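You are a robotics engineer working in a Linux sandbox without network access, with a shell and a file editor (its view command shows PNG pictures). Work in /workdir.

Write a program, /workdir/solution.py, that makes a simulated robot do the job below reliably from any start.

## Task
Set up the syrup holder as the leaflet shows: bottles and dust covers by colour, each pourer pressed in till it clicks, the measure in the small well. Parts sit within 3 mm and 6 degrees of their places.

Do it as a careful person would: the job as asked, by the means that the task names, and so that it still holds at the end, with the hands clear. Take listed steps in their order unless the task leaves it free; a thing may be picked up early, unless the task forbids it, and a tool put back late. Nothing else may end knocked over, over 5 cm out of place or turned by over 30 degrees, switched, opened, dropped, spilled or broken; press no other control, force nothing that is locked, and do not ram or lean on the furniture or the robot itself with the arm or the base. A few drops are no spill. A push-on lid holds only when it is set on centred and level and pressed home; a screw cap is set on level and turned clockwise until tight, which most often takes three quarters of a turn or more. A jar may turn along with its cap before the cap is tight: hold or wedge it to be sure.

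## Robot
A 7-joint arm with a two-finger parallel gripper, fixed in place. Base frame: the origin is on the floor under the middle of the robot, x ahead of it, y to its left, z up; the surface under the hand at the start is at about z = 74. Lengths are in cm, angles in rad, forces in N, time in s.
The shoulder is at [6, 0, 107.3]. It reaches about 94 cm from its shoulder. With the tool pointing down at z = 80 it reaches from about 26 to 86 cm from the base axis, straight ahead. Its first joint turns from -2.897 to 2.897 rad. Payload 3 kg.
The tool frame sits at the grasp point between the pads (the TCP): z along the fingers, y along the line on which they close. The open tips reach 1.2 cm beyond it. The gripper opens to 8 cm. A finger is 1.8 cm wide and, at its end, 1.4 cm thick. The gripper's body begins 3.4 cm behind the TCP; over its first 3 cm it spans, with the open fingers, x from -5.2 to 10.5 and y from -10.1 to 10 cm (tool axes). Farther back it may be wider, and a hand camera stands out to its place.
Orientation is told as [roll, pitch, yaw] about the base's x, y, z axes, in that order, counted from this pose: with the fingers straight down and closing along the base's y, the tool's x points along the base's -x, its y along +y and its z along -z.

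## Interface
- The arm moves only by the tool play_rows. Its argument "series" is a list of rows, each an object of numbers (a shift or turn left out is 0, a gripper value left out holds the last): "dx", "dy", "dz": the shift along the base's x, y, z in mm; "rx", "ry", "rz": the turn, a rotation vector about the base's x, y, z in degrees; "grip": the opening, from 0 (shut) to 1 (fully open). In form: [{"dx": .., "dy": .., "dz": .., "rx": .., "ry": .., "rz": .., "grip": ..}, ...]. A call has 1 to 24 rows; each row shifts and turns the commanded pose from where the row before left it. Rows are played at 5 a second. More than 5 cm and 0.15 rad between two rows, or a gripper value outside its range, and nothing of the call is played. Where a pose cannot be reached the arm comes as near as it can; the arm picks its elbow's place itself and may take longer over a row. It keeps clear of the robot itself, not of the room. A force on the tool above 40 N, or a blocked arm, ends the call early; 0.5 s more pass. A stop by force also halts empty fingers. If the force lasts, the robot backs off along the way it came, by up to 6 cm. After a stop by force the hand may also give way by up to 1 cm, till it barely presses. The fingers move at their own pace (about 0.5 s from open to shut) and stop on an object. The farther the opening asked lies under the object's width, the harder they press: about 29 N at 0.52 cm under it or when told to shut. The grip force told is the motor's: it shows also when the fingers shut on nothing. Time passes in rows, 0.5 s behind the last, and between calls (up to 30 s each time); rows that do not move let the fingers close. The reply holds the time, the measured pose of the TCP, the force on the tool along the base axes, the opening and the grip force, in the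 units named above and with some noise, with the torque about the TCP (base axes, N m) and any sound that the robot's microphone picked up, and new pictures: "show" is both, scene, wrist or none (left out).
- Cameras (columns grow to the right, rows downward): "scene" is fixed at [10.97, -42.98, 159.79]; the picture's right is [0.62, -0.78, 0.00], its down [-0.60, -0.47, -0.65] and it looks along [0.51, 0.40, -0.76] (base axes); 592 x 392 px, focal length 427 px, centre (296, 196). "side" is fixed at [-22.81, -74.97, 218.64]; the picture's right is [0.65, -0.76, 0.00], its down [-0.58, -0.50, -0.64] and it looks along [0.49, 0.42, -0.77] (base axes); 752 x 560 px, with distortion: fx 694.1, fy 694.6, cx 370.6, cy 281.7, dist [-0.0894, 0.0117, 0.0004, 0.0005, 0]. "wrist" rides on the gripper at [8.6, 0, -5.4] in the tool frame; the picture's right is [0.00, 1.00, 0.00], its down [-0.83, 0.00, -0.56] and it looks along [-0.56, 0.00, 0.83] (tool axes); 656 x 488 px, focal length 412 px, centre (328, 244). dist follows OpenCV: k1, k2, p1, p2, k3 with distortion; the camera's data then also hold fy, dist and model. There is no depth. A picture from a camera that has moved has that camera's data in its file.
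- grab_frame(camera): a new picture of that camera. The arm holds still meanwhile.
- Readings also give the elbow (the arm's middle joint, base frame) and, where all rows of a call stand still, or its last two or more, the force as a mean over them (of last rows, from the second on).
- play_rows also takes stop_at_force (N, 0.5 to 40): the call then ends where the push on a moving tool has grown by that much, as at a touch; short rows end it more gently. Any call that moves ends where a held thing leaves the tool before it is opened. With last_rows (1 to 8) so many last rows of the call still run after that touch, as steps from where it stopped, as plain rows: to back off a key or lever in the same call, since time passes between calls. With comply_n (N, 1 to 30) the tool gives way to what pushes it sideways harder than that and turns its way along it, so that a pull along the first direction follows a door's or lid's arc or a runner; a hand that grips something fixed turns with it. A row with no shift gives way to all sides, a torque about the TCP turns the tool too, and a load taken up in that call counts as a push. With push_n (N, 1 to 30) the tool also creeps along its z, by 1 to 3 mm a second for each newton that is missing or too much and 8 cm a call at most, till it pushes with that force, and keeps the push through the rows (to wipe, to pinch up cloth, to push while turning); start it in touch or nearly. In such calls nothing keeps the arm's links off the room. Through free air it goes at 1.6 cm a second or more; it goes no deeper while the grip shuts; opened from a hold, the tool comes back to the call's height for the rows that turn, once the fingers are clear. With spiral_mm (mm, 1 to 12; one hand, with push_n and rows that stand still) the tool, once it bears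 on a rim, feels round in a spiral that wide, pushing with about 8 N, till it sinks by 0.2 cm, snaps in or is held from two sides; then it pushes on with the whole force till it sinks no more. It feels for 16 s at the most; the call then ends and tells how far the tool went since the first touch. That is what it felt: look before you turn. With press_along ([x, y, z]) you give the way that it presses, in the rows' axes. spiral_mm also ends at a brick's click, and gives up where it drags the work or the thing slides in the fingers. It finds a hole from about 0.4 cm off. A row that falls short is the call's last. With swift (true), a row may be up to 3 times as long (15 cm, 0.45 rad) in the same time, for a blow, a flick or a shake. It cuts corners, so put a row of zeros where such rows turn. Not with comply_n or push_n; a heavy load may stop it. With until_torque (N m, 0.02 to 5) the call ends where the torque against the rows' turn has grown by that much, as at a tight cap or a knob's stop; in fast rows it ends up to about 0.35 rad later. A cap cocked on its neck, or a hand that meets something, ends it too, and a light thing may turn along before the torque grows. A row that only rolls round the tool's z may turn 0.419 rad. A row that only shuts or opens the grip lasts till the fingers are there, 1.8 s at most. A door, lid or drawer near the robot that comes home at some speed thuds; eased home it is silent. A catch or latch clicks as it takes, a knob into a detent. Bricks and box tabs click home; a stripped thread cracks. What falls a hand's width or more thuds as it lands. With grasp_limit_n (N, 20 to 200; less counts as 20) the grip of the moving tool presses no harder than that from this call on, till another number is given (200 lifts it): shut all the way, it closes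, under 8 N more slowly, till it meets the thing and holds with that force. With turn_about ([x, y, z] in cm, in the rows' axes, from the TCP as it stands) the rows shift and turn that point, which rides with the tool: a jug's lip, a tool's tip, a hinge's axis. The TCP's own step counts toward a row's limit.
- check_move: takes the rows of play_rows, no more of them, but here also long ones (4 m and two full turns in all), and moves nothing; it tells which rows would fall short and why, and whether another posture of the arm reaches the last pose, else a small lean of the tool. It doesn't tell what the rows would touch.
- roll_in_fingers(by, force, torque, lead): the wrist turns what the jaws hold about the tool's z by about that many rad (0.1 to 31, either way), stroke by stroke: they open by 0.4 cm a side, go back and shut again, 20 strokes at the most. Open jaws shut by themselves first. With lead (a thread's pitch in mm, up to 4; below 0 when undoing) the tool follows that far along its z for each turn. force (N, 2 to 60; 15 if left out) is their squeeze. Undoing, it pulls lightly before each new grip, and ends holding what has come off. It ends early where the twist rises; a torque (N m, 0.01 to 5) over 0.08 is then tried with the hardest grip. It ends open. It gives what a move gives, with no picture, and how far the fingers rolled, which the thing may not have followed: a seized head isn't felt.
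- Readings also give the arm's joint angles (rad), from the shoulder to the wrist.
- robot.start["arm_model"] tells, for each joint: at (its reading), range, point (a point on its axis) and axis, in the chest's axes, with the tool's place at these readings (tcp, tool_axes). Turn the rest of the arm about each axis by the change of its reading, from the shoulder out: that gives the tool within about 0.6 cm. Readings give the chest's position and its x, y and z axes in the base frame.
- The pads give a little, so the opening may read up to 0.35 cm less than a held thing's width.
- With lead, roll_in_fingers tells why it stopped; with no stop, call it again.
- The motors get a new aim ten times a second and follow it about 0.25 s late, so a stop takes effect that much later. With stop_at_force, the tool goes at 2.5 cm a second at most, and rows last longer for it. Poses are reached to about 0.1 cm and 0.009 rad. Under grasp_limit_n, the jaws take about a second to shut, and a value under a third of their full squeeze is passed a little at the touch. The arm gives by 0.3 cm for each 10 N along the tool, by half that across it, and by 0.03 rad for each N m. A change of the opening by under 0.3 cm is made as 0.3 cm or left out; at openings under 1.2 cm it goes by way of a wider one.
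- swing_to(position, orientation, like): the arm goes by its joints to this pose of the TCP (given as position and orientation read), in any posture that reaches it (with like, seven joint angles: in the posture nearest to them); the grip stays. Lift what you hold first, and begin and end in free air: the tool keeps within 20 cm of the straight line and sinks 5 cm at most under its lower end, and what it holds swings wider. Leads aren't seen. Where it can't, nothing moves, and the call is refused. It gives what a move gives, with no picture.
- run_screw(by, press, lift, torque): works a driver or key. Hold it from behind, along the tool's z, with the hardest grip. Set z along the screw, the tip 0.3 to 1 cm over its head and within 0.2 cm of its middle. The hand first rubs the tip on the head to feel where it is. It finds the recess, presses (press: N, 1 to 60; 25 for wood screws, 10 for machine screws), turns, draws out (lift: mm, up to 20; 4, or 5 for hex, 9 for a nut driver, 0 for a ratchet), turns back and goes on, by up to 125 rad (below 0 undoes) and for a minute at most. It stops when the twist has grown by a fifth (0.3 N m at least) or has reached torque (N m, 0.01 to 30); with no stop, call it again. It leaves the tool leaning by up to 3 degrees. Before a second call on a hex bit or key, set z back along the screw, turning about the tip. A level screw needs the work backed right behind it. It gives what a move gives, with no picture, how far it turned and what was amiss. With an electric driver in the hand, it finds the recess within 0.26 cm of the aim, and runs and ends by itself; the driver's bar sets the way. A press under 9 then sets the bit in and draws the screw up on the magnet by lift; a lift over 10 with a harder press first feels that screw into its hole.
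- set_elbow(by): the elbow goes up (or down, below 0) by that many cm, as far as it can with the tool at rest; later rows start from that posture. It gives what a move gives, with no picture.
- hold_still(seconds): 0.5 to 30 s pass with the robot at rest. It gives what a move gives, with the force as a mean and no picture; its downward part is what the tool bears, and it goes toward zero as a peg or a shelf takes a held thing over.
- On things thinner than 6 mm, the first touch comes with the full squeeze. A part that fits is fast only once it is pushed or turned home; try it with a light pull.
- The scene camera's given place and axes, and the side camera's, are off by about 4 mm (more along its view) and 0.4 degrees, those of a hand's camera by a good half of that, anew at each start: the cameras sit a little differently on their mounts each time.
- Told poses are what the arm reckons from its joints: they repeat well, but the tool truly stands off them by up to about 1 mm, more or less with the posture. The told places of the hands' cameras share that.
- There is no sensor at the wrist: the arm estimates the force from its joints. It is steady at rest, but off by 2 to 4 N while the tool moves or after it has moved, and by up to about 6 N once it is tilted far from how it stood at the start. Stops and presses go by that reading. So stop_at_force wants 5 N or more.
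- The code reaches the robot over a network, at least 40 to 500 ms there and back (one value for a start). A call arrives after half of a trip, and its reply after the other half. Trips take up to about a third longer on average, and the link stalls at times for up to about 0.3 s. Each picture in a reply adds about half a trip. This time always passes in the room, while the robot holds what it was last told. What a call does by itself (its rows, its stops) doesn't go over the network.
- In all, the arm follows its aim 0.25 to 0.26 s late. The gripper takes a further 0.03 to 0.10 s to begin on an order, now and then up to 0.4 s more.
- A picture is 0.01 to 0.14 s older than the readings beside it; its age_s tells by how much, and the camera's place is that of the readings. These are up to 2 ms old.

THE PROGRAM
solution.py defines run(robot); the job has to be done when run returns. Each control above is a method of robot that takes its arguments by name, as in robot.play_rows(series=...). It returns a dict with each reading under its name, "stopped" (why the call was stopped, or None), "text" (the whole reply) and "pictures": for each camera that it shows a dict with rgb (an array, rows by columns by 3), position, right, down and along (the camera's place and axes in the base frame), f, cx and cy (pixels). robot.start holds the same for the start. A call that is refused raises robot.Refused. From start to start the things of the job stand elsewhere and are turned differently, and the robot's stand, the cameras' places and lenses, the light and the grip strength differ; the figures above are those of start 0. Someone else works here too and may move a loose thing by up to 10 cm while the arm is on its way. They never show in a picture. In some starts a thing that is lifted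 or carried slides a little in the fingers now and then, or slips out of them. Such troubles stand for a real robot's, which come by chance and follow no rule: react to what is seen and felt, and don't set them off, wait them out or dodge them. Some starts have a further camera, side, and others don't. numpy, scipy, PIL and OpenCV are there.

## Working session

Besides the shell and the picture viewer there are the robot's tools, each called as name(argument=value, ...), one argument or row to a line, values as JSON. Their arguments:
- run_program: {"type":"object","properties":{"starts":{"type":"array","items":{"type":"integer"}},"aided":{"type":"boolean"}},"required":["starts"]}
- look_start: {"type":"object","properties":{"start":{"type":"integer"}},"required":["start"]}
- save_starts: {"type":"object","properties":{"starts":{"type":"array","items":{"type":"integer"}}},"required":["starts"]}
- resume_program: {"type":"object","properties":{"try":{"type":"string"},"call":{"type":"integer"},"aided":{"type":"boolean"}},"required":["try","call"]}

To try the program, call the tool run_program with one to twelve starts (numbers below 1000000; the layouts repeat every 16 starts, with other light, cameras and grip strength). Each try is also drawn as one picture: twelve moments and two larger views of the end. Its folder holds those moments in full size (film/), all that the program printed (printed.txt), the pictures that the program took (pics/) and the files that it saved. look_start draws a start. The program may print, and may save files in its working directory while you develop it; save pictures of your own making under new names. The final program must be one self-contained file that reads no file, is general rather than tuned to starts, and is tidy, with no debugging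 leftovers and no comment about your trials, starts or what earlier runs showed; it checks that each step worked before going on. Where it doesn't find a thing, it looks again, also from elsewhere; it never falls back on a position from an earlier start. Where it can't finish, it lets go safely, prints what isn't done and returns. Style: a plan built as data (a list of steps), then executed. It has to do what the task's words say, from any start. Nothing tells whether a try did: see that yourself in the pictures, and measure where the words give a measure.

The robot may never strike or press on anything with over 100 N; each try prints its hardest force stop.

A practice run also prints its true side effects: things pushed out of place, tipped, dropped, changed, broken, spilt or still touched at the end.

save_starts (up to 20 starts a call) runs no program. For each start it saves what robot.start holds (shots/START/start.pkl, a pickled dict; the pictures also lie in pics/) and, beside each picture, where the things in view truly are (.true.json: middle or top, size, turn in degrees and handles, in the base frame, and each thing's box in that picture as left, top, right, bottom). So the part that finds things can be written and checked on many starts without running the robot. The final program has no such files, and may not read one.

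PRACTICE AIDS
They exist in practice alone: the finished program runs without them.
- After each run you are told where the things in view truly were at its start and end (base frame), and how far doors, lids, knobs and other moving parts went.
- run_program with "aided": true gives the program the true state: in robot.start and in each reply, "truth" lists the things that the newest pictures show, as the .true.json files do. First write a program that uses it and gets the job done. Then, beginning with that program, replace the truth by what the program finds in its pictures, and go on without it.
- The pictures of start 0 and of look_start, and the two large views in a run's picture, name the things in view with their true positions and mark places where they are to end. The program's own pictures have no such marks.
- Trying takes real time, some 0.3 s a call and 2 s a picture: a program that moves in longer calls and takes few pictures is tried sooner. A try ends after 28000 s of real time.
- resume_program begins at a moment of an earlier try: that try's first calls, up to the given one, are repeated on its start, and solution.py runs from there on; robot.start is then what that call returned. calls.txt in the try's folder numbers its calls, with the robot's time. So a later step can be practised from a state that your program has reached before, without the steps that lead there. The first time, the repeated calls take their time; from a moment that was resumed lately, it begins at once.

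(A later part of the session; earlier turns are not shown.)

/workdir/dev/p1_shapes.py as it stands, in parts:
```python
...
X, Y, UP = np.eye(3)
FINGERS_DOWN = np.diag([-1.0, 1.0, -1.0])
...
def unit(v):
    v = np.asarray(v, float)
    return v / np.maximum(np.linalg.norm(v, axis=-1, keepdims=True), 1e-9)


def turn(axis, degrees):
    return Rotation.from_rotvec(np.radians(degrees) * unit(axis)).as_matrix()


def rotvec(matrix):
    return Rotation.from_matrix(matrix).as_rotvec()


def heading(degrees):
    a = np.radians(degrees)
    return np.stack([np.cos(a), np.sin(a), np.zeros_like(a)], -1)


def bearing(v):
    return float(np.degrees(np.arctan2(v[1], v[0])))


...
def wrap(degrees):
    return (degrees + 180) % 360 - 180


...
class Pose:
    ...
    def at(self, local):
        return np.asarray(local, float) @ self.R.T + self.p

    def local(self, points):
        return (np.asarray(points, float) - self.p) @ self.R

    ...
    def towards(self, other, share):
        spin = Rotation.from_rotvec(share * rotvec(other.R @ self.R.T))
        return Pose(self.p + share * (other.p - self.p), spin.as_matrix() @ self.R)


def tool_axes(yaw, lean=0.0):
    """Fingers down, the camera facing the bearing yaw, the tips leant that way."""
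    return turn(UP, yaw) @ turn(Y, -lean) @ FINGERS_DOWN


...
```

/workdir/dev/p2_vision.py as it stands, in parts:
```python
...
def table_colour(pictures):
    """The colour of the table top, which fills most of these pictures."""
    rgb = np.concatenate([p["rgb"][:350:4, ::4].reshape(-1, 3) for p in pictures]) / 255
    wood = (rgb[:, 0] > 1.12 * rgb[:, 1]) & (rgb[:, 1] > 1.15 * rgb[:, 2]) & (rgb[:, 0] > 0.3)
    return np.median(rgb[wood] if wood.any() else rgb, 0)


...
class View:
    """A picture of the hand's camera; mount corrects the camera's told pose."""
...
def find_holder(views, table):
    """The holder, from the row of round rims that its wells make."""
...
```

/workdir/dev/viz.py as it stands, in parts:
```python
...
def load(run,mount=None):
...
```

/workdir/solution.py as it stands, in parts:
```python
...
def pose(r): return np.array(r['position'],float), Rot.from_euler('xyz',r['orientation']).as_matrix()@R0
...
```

```bash
cd /workdir; python3 -c "
import pickle
s=pickle.load(open('shots/2/start.pkl','rb'))
print([k for k in s]); print(s['arm_model']); print(s['chest position'],s['chest axes'],s['position'],s['joint angles'])
"
cat > dev/t2.py <<'E'
for f in ('p1_shapes.py','p2_vision.py','viz.py'): exec(open('/workdir/dev/'+f).read())
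for run in sorted(glob.glob('/workdir/runs/009*')):
    V,T=load(run)
    H=find_holder(V,74.0)
    print(run[-3:],H.pose.p[:2],round(bearing(H.pose.R[:,0])),end=' ')
    for key in ('syrup','dust','thimble','pourer'):
        L=np.array([H.pose.local(t['centre'])[:2] for t in T if key in t['name'] and 'block' not in t['name']]).round()
        print(key,L.min(0),L.max(0),end=' ')
    O=[t for t in T if not any(k in t['name'] for k in ('syrup','dust','thimble','pourer','leaflet'))]
    print('other',sorted([(int(H.pose.local(t['centre'])[0]),int(H.pose.local(t['centre'])[1]),int(t['foot_top_z'][1]-74)) for t in O],key=lambda a:abs(a[0]))[:3])
E
python3 dev/t2.py; cat runs/009_start208/solution.py | tail -12; cat runs/009_start208/calls.txt | cut -c1-150
```

```text
['stopped', 'text', 'clock', 'position', 'orientation', 'wrist_force', 'torque', 'gripper_width', 'grasp_force', 'joint angles', 'elbow', 'chest position', 'chest axes', 'pictures', 'arm_model']
{'at': [0.86219, -0.29845, -0.00279, 2.42391, -0.0007, 1.01648, 0.86219], 'range': [[-2.86234, 2.86234], [-1.72788, 1.72788], [-2.86234, 2.86234], [0.10472, 3.03687], [-2.86234, 2.86234], [-0.57596, 3.12414], [-3.64774, 2.07694]], 'point': [[6.0, 0.0, 0.0], [6.0, 0.0, 0.0], [-0.05, -7.05, 30.2], [5.1, -1.08, 32.63], [29.24, 26.94, 19.42], [29.24, 26.94, 19.42], [34.98, 33.61, 8.71]], 'axis': [[0.0, 0.0, 1.0], [-0.7593, 0.6508, 0.0], [-0.1913, -0.2233, 0.9558], [-0.7575, 0.6528, 0.0008], [0.5546, 0.6443, -0.5267], [-0.7578, 0.6525, 0.0003], [-0.0005, -0.0001, -1.0]], 'slides': [False, False, False, False, False, False, False], 'tcp': [34.97, 33.61, -1.29], 'tool_axes': [[-1.0, 0.0022, 0.0005], [0.0022, 1.0, -0.0001], [-0.0005, -0.0001, -1.0]]}
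[0.0, 0.01, 107.29] [[1.0, 0.0, 0.0], [0.0, 1.0, 0.0], [0.0, 0.0, 1.0]] [34.98, 33.6, 106.0] [0.862, -0.298, -0.003, 2.424, 0.0, 1.016, 0.862]
208 [66.35 -5.07] -90 syrup [-30.   3.] [32.  9.] dust [  4. -26.] [ 30. -11.] thimble [-31.  -7.] [-31.  -7.] pourer [-23. -23.] [-0. -3.] other [(-56, -18, 9), (-59, -26, 8), (-61, -18, 9)]
209 [66.14  0.3 ] -90 syrup [-33.  -7.] [22. 14.] dust [  3. -20.] [31. -8.] thimble [-31. -18.] [-31. -18.] pourer [-16. -21.] [-5. -6.] other [(-55, -18, 9), (-58, -26, 8)]
210 [54.08 47.  ] -45 syrup [-39.  -3.] [24. 15.] dust [  9. -23.] [26. -6.] thimble [-26. -19.] [-26. -19.] pourer [-20. -25.] [-2. -5.] other []
211 [66.19 20.28] -90 syrup [-31.  -9.] [29. 11.] dust [  2. -13.] [37. -5.] thimble [-30. -16.] [-30. -16.] pourer [-22. -21.] [-11.  -8.] other []
212 [ 66.5  -10.43] -90 syrup [-33.  -6.] [29.  5.] dust [  8. -27.] [30. -9.] thimble [-19. -22.] [-19. -22.] pourer [-26. -27.] [ 2. -9.] other [(-56, -18, 9), (-59, -26, 8), (-61, -18, 9)]
213 [66.04 19.82] -90 syrup [-27.  -0.] [32. 20.] dust [  6. -24.] [23. -4.] thimble [-12. -26.] [-12. -26.] pourer [-14. -19.] [-3. -6.] other []
214 [50.47 50.19] -45 syrup [-27.  -2.] [30. 16.] dust [  5. -25.] [30. -8.] thimble [-36.   2.] [-36.   2.] pourer [-14. -22.] [ 2. -6.] other []
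215 [60.42 39.95] -45 syrup [-30.  -5.] [31.  9.] dust [  9. -22.] [19. -7.] thimble [-37.  -7.] [-37.  -7.] pourer [-16. -21.] [ 2. -7.] other []
    print(tag,'|',' | '.join(l for l in t if not l.startswith(('chest','elbow','joints allow'))))
def tru(r,name):
    print('   TRUE',[(t['name'],t['centre'],t['yaw'],t['tilt']) for t in r.get('truth',[]) if name in t['name']])
def run(robot):
    a=A(robot)
    p=pose(a.last)[0]
    a.move([p[0],p[1],116])
    azs=[-48,-16,16,48]
    if p[1]>0: azs=azs[::-1]
    for az in azs:
        r=np.radians(az)
        a.move([55*np.cos(r),55*np.sin(r),118],ori(az,12)); a.snap()
1 1.2 s play_rows
2 3.3 s play_rows
3 3.5 s grab_frame
4 6.4 s play_rows
5 6.5 s grab_frame
6 8.9 s play_rows
7 9.0 s grab_frame
8 11.9 s play_rows
9 12.1 s grab_frame
```

```bash
cd /workdir; cat > dev/t2.py <<'E'
for f in ('p1_shapes.py','p2_vision.py','viz.py'): exec(open('/workdir/dev/'+f).read())
for run in sorted(glob.glob('/workdir/runs/009*')):
    V,T=load(run)
    H=find_holder(V,74.0)
    for t in T:
        if 'leaflet' in t['name']: print(run[-3:],t['name'],H.pose.local(t['centre']),t['size'],round(t['yaw']-bearing(H.pose.R[:,0])),t['tilt'])
E
python3 dev/t2.py
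cat > dev/p3_arm.py <<'E'
# --------------------------------------------------------------------- arm

class Setback(Exception):
    """A step did not go as planned."""


class Chain:
    """The arm's kinematics, for many postures at once."""

    def __init__(self, start):
        model = start["arm_model"]
        chest = Pose(np.array(start["chest position"], float), np.array(start["chest axes"], float).T)
        self.at = np.array(model["at"])
        self.low, self.high = np.array(model["range"]).T
        self.points = chest.at(model["point"])
        self.axes = unit(model["axis"]) @ chest.R.T
        self.tool = chest @ Pose(np.array(model["tcp"]), np.array(model["tool_axes"]).T)

    def forward(self, joints):
        """The tool's place and axes, and a point and the axis of each joint."""
        spin, shift = np.tile(np.eye(3), (len(joints), 1, 1)), np.zeros((len(joints), 3))
        points, axes = np.zeros((2, len(joints), 7, 3))
        for j in range(7):
            points[:, j], axes[:, j] = spin @ self.points[j] + shift, spin @ self.axes[j]
            step = Rotation.from_rotvec((joints[:, j, None] - self.at[j]) * axes[:, j]).as_matrix()
            spin = step @ spin
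            shift = (step @ (shift - points[:, j])[..., None])[..., 0] + points[:, j]
        return spin @ self.tool.p + shift, spin @ self.tool.R, points, axes

    def yaw(self, pose):
        """The bearing of the camera's side, wound the way that the wrist can turn."""
        middle = bearing(pose.p - self.points[0]) - np.degrees(self.low[6] + self.high[6]) / 2
        return middle + wrap(bearing(pose.R[:, 1]) - 90 - middle)

    def solve(self, poses):
        """Joint angles for the poses, and how far (rad) each posture is from a limit."""
        places, frames = np.array([pose.p for pose in poses]), np.array([pose.R for pose in poses])
        joints = np.tile([0, 0.3, 0, 1.6, 0, 1.3, 0], (len(poses), 1))
        joints[:, 0] = [np.radians(bearing(pose.p - self.points[0])) for pose in poses]
        joints[:, 6] = joints[:, 0] - np.radians([self.yaw(pose) for pose in poses])
        ease = np.array([1, 1, 0.3, 1, 1, 1, 1])
        for _ in range(25):
            place, frame, points, axes = self.forward(joints)
            error = np.hstack([(places - place) / 30, rotvec(frames @ frame.transpose(0, 2, 1))])
            effect = np.concatenate([np.cross(axes, place[:, None] - points) / 30, axes], 2) * ease[:, None]
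            normal = effect.transpose(0, 2, 1) @ effect + 2e-3 * np.eye(6)
            step = ease * (effect @ np.linalg.solve(normal, error[..., None]))[..., 0]
            step /= np.maximum(np.abs(step).max(1, keepdims=True) / 0.5, 1)
            joints = np.clip(joints + step, self.low, self.high)
        leeway = np.minimum(joints - self.low - [0, 0, 0, 0.3, 0, 0, 0], self.high - joints).min(1)
        return joints, np.where(np.linalg.norm(error, axis=1) < 0.004, leeway, -1)

    def blend(self, start, end, share):
        """A pose on the straight way between two others."""
        yaws = self.yaw(start), self.yaw(end)
        first, last = (Pose(pose.p, turn(UP, -yaw) @ pose.R) for pose, yaw in zip((start, end), yaws))
        between = first.towards(last, share)
        return Pose(between.p, turn(UP, yaws[0] + share * (yaws[1] - yaws[0])) @ between.R)

    def leg(self, start, end, stride, spin=7.5):
        """Poses from start to end, up to stride cm and spin degrees apart, closer at the ends."""
        halfway = self.blend(start, end, 0.5)
        turned = sum(np.degrees(np.linalg.norm(rotvec(halfway.R @ pose.R.T))) for pose in (start, end))
        count = int(np.ceil(max(np.linalg.norm(end.p - start.p) / stride, turned / spin, 0.1))) + 2
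        pace = np.minimum(np.minimum(np.arange(count) + 1, count - np.arange(count)) / 3, 1)
        return [self.blend(start, end, share) for share in np.cumsum(pace) / pace.sum()]


class Arm:
    """Moves the robot and keeps its last readings."""

    def __init__(self, robot):
        self.robot = robot
        self.chain = Chain(robot.start)
        self.reading = robot.start

    @property
    def pose(self):
        spin = Rotation.from_euler("xyz", self.reading["orientation"]).as_matrix()
        return Pose(np.array(self.reading["position"], float), spin @ FINGERS_DOWN)

    @property
    def opening(self):
        return self.reading["gripper_width"]

    def play(self, rows, **options):
        """Plays the rows; returns why they were stopped, if they were."""
        for first in range(0, len(rows), 24):
            try:
                self.reading = self.robot.play_rows(series=rows[first:first + 24], **options)
            except self.robot.Refused as refusal:
                raise Setback(f"a move was refused: {refusal}") from refusal
            if self.reading["stopped"]:
                return self.reading["stopped"]
        return None

    def follow(self, corners, stride=4.0, **options):
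        """Goes straight from corner to corner; returns why it stopped, if it did."""
        poses = [self.pose]
        for corner in corners:
            poses += self.chain.leg(poses[-1], corner, stride)
        steps = [np.r_[10 * (b.p - a.p), np.degrees(rotvec(b.R @ a.R.T))] for a, b in zip(poses, poses[1:])]
        return self.play([dict(zip(("dx", "dy", "dz", "rx", "ry", "rz"), step.tolist())) for step in steps],
                         **options)

    def open_to(self, width):
        self.play([{"grip": float(np.clip(width / 8, 0, 1))}])

    def picture(self):
        return self.robot.grab_frame(camera="wrist")["pictures"]["wrist"]
E
cat > dev/x_survey.py <<'E'
import pickle
EYE = Pose(np.array([8.6, 0, -5.4]), turn(Y, -34.2))
def viewpoint(target, yaw, lean, distance):
    axes = tool_axes(yaw, lean)
    return Pose(target - axes @ EYE.at(distance * UP), axes)
SURVEY = ((0,0,180,0,30),(0,-4,90,0,42),(0,0,0,20,26),(0,-4,-90,0,42),(0,-2,0,45,40),
   (28,0,-10,20,48),(30,0,90,0,46),(28,-4,160,0,48),(-28,-4,180,0,48),(-30,0,-90,0,46),(-28,0,10,20,48),(-8,-18,0,25,34))
def run(robot):
    arm=Arm(robot); n=[0]; pics=[]
    def snap():
        r=robot.grab_frame(camera='wrist'); d=dict(r); d['last']={k:v for k,v in arm.reading.items() if k not in('pictures','truth')}
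        pickle.dump(d,open(f'snap{n[0]:03d}.pkl','wb')); n[0]+=1
        pics.append((r['pictures']['wrist'],arm.pose,arm.opening))
    def go(p):
        q,l=arm.chain.solve([p])
        s=arm.follow([p])
        e=np.linalg.norm(arm.pose.p-p.p)
        print(n[0],p.p.round(),l.round(2),q.round(2),np.round(arm.reading['joint angles'],2),round(e,2),s)
        if s: raise Setback(s)
    arm.follow([Pose(np.r_[arm.pose.p[:2],116],arm.pose.R)])
    side=np.sign(arm.pose.p[1])
    for az in (48,16,-16,-48):
        go(Pose(55*heading(side*az)+118*UP,tool_axes(side*az,-12))); snap()
    wood=table_colour([p[0] for p in pics])
    V=[View(*p,Pose(np.zeros(3)),wood) for p in pics]
    H=find_holder(V,74.0)
    away=bearing(H.pose.R[:,1])
    for x,y,yaw,lean,d in SURVEY:
        p=viewpoint(H.pose.at([x,y,3]),away+yaw,lean,d)
        if arm.chain.solve([p])[1][0]<0.05: print('skip',x,y,yaw); continue
        go(p); snap()
E
cat dev/p1_shapes.py dev/p2_vision.py dev/p3_arm.py dev/x_survey.py > solution.py; python3 -c "
import pickle,time
exec(open('solution.py').read())
c=Chain(pickle.load(open('shots/2/start.pkl','rb')))
H=Pose(np.array([66.3,-5,74]),turn(UP,-90))
P=[viewpoint(H.at([x,y,3]),yaw,lean,d) for x,y,yaw,lean,d in SURVEY]
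t=time.time();q,l=c.solve(P);print(time.time()-t)
for p,a,b in zip(P,q,l): print(p.p.round(),a.round(2),b.round(2))
"
```

```text
0.012851953506469727
[75. -5. 96.] [-0.07  0.53 -0.    1.6  -0.    1.01 -3.21] 0.43
[ 62. -20. 106.] [-0.34  0.15 -0.    1.89 -0.    1.1  -1.91] 1.15
[55. -5. 90.] [-0.07  0.08  0.01  2.63  0.26  0.08 -0.32] 0.41
[ 62.  10. 106.] [ 0.18  0.08 -0.    1.99 -0.    1.07  1.75] 0.33
[35. -5. 87.] [-0.11  0.25 -0.35  3.04 -0.38 -0.58 -0.1 ] -1.0
[ 38. -28. 103.] [-0.74 -0.45 -0.01  2.73  0.34  0.59 -0.84] 0.3
[ 66. -52. 110.] [-0.71  1.2   0.    0.1  -0.    1.82 -2.28] -1.0
[ 80. -39. 111.] [-0.49  1.19  0.    0.1  -0.    1.82 -3.28] -1.0
[ 81.  23. 111.] [ 0.3   1.15  0.    0.15 -0.    1.83 -2.84] -1.0
[ 66.  42. 110.] [ 0.64  0.65 -0.05  1.06  0.03  1.43  2.08] -1.0
[ 38.  18. 103.] [ 0.53 -0.69  0.01  2.92 -0.21  0.59  0.52] 0.11
[29.  3. 93.] [ 0.17 -1.73 -0.03  3.04 -0.12  1.14  0.21] -1.0
```

```bash
cd /workdir; python3 - <<'E'
s=open('dev/x_survey.py').read()
a=s.index('SURVEY = '); b=s.index('def run')
s=s[:a]+'''SURVEY = ((28,0,-20,0,46),(28,-2,-70,0,44),(0,-4,-80,0,40),(0,0,0,0,27),(0,-4,90,0,40),(-28,0,20,0,46),(-28,-2,70,0,44),
   (-20,-14,170,-25,40),(0,-4,170,-25,32),(20,-14,150,-25,40))
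'''+s[b:]
open('dev/x_survey.py','w').write(s)
s=open('dev/p3_arm.py').read()
s=s.replace('''"""The bearing of the camera's side, wound''','''"""The bearing that the camera faces, wound''')
open('dev/p3_arm.py','w').write(s)
E
cat dev/p1_shapes.py dev/p2_vision.py dev/p3_arm.py dev/x_survey.py > solution.py; python3 -c "
import pickle,time
exec(open('solution.py').read())
c=Chain(pickle.load(open('shots/2/start.pkl','rb')))
for H,a in ((Pose(np.array([66.3,-5,74]),turn(UP,-90)),0),(Pose(np.array([60.4,40,74]),turn(UP,-45)),45),(Pose(np.array([66.2,20.3,74]),turn(UP,-90)),0)):
  P=[viewpoint(H.at([x,y,3]),a+yaw,lean,d) for x,y,yaw,lean,d in SURVEY]
  q,l=c.solve(P)
  print([(*p.p.round().astype(int).tolist(),float(b.round(2))) for p,b in zip(P,l)])
"; python3 -c "
import json,glob
for n in range(16):
  for f in glob.glob(f'/workdir/shots/{n}/pics/*.true.json'):
    t=json.load(open(f))
    for x in t['things']:
      if 'leaf' in x['name'] or 'holder' in x['name']: print(n,x)
" | head -5
```

```text
[(50, -27, 110, 0.91), (59, -18, 108, 1.02), (60, 9, 105, 0.52), (60, -5, 94, 0.8), (62, -19, 105, 1.11), (50, 17, 110, 0.76), (59, 8, 108, 0.93), (53, 15, 108, 0.52), (62, -5, 100, 0.6), (53, -25, 108, 0.56)]
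[(65, 13, 110, 1.21), (64, 26, 108, 1.23), (46, 45, 105, 0.62), (56, 35, 94, 1.07), (67, 27, 105, 1.18), (33, 44, 110, 0.91), (46, 44, 108, 1.15), (37, 45, 108, 0.65), (57, 37, 100, 0.53), (65, 16, 108, 0.51)]
[(50, -2, 110, 0.67), (59, 7, 108, 0.71), (60, 34, 105, 0.12), (60, 20, 94, 0.92), (62, 6, 105, 1.0), (50, 42, 110, 1.26), (59, 33, 108, 1.28), (53, 40, 108, 1.02), (62, 20, 100, 0.78), (53, 0, 108, 0.45)]
13 {'name': 'leaflet', 'centre': [90.6, -5.6, 87.3], 'size': [42.0, 19.3, 26.5], 'yaw': -91.0, 'tilt': 0, 'foot_top_z': [74.0, 100.5], 'box': [18, 312, 417, 488]}
13 {'name': 'leaflet', 'centre': [90.6, -5.6, 87.3], 'size': [42.0, 19.3, 26.5], 'yaw': -91.0, 'tilt': 0, 'foot_top_z': [74.0, 100.5], 'box': [408, 149, 577, 331]}
13 {'name': 'leaflet', 'centre': [90.6, -5.6, 87.3], 'size': [42.0, 19.3, 26.5], 'yaw': -91.0, 'tilt': 0, 'foot_top_z': [74.0, 100.5], 'box': [330, 49, 532, 233]}
```

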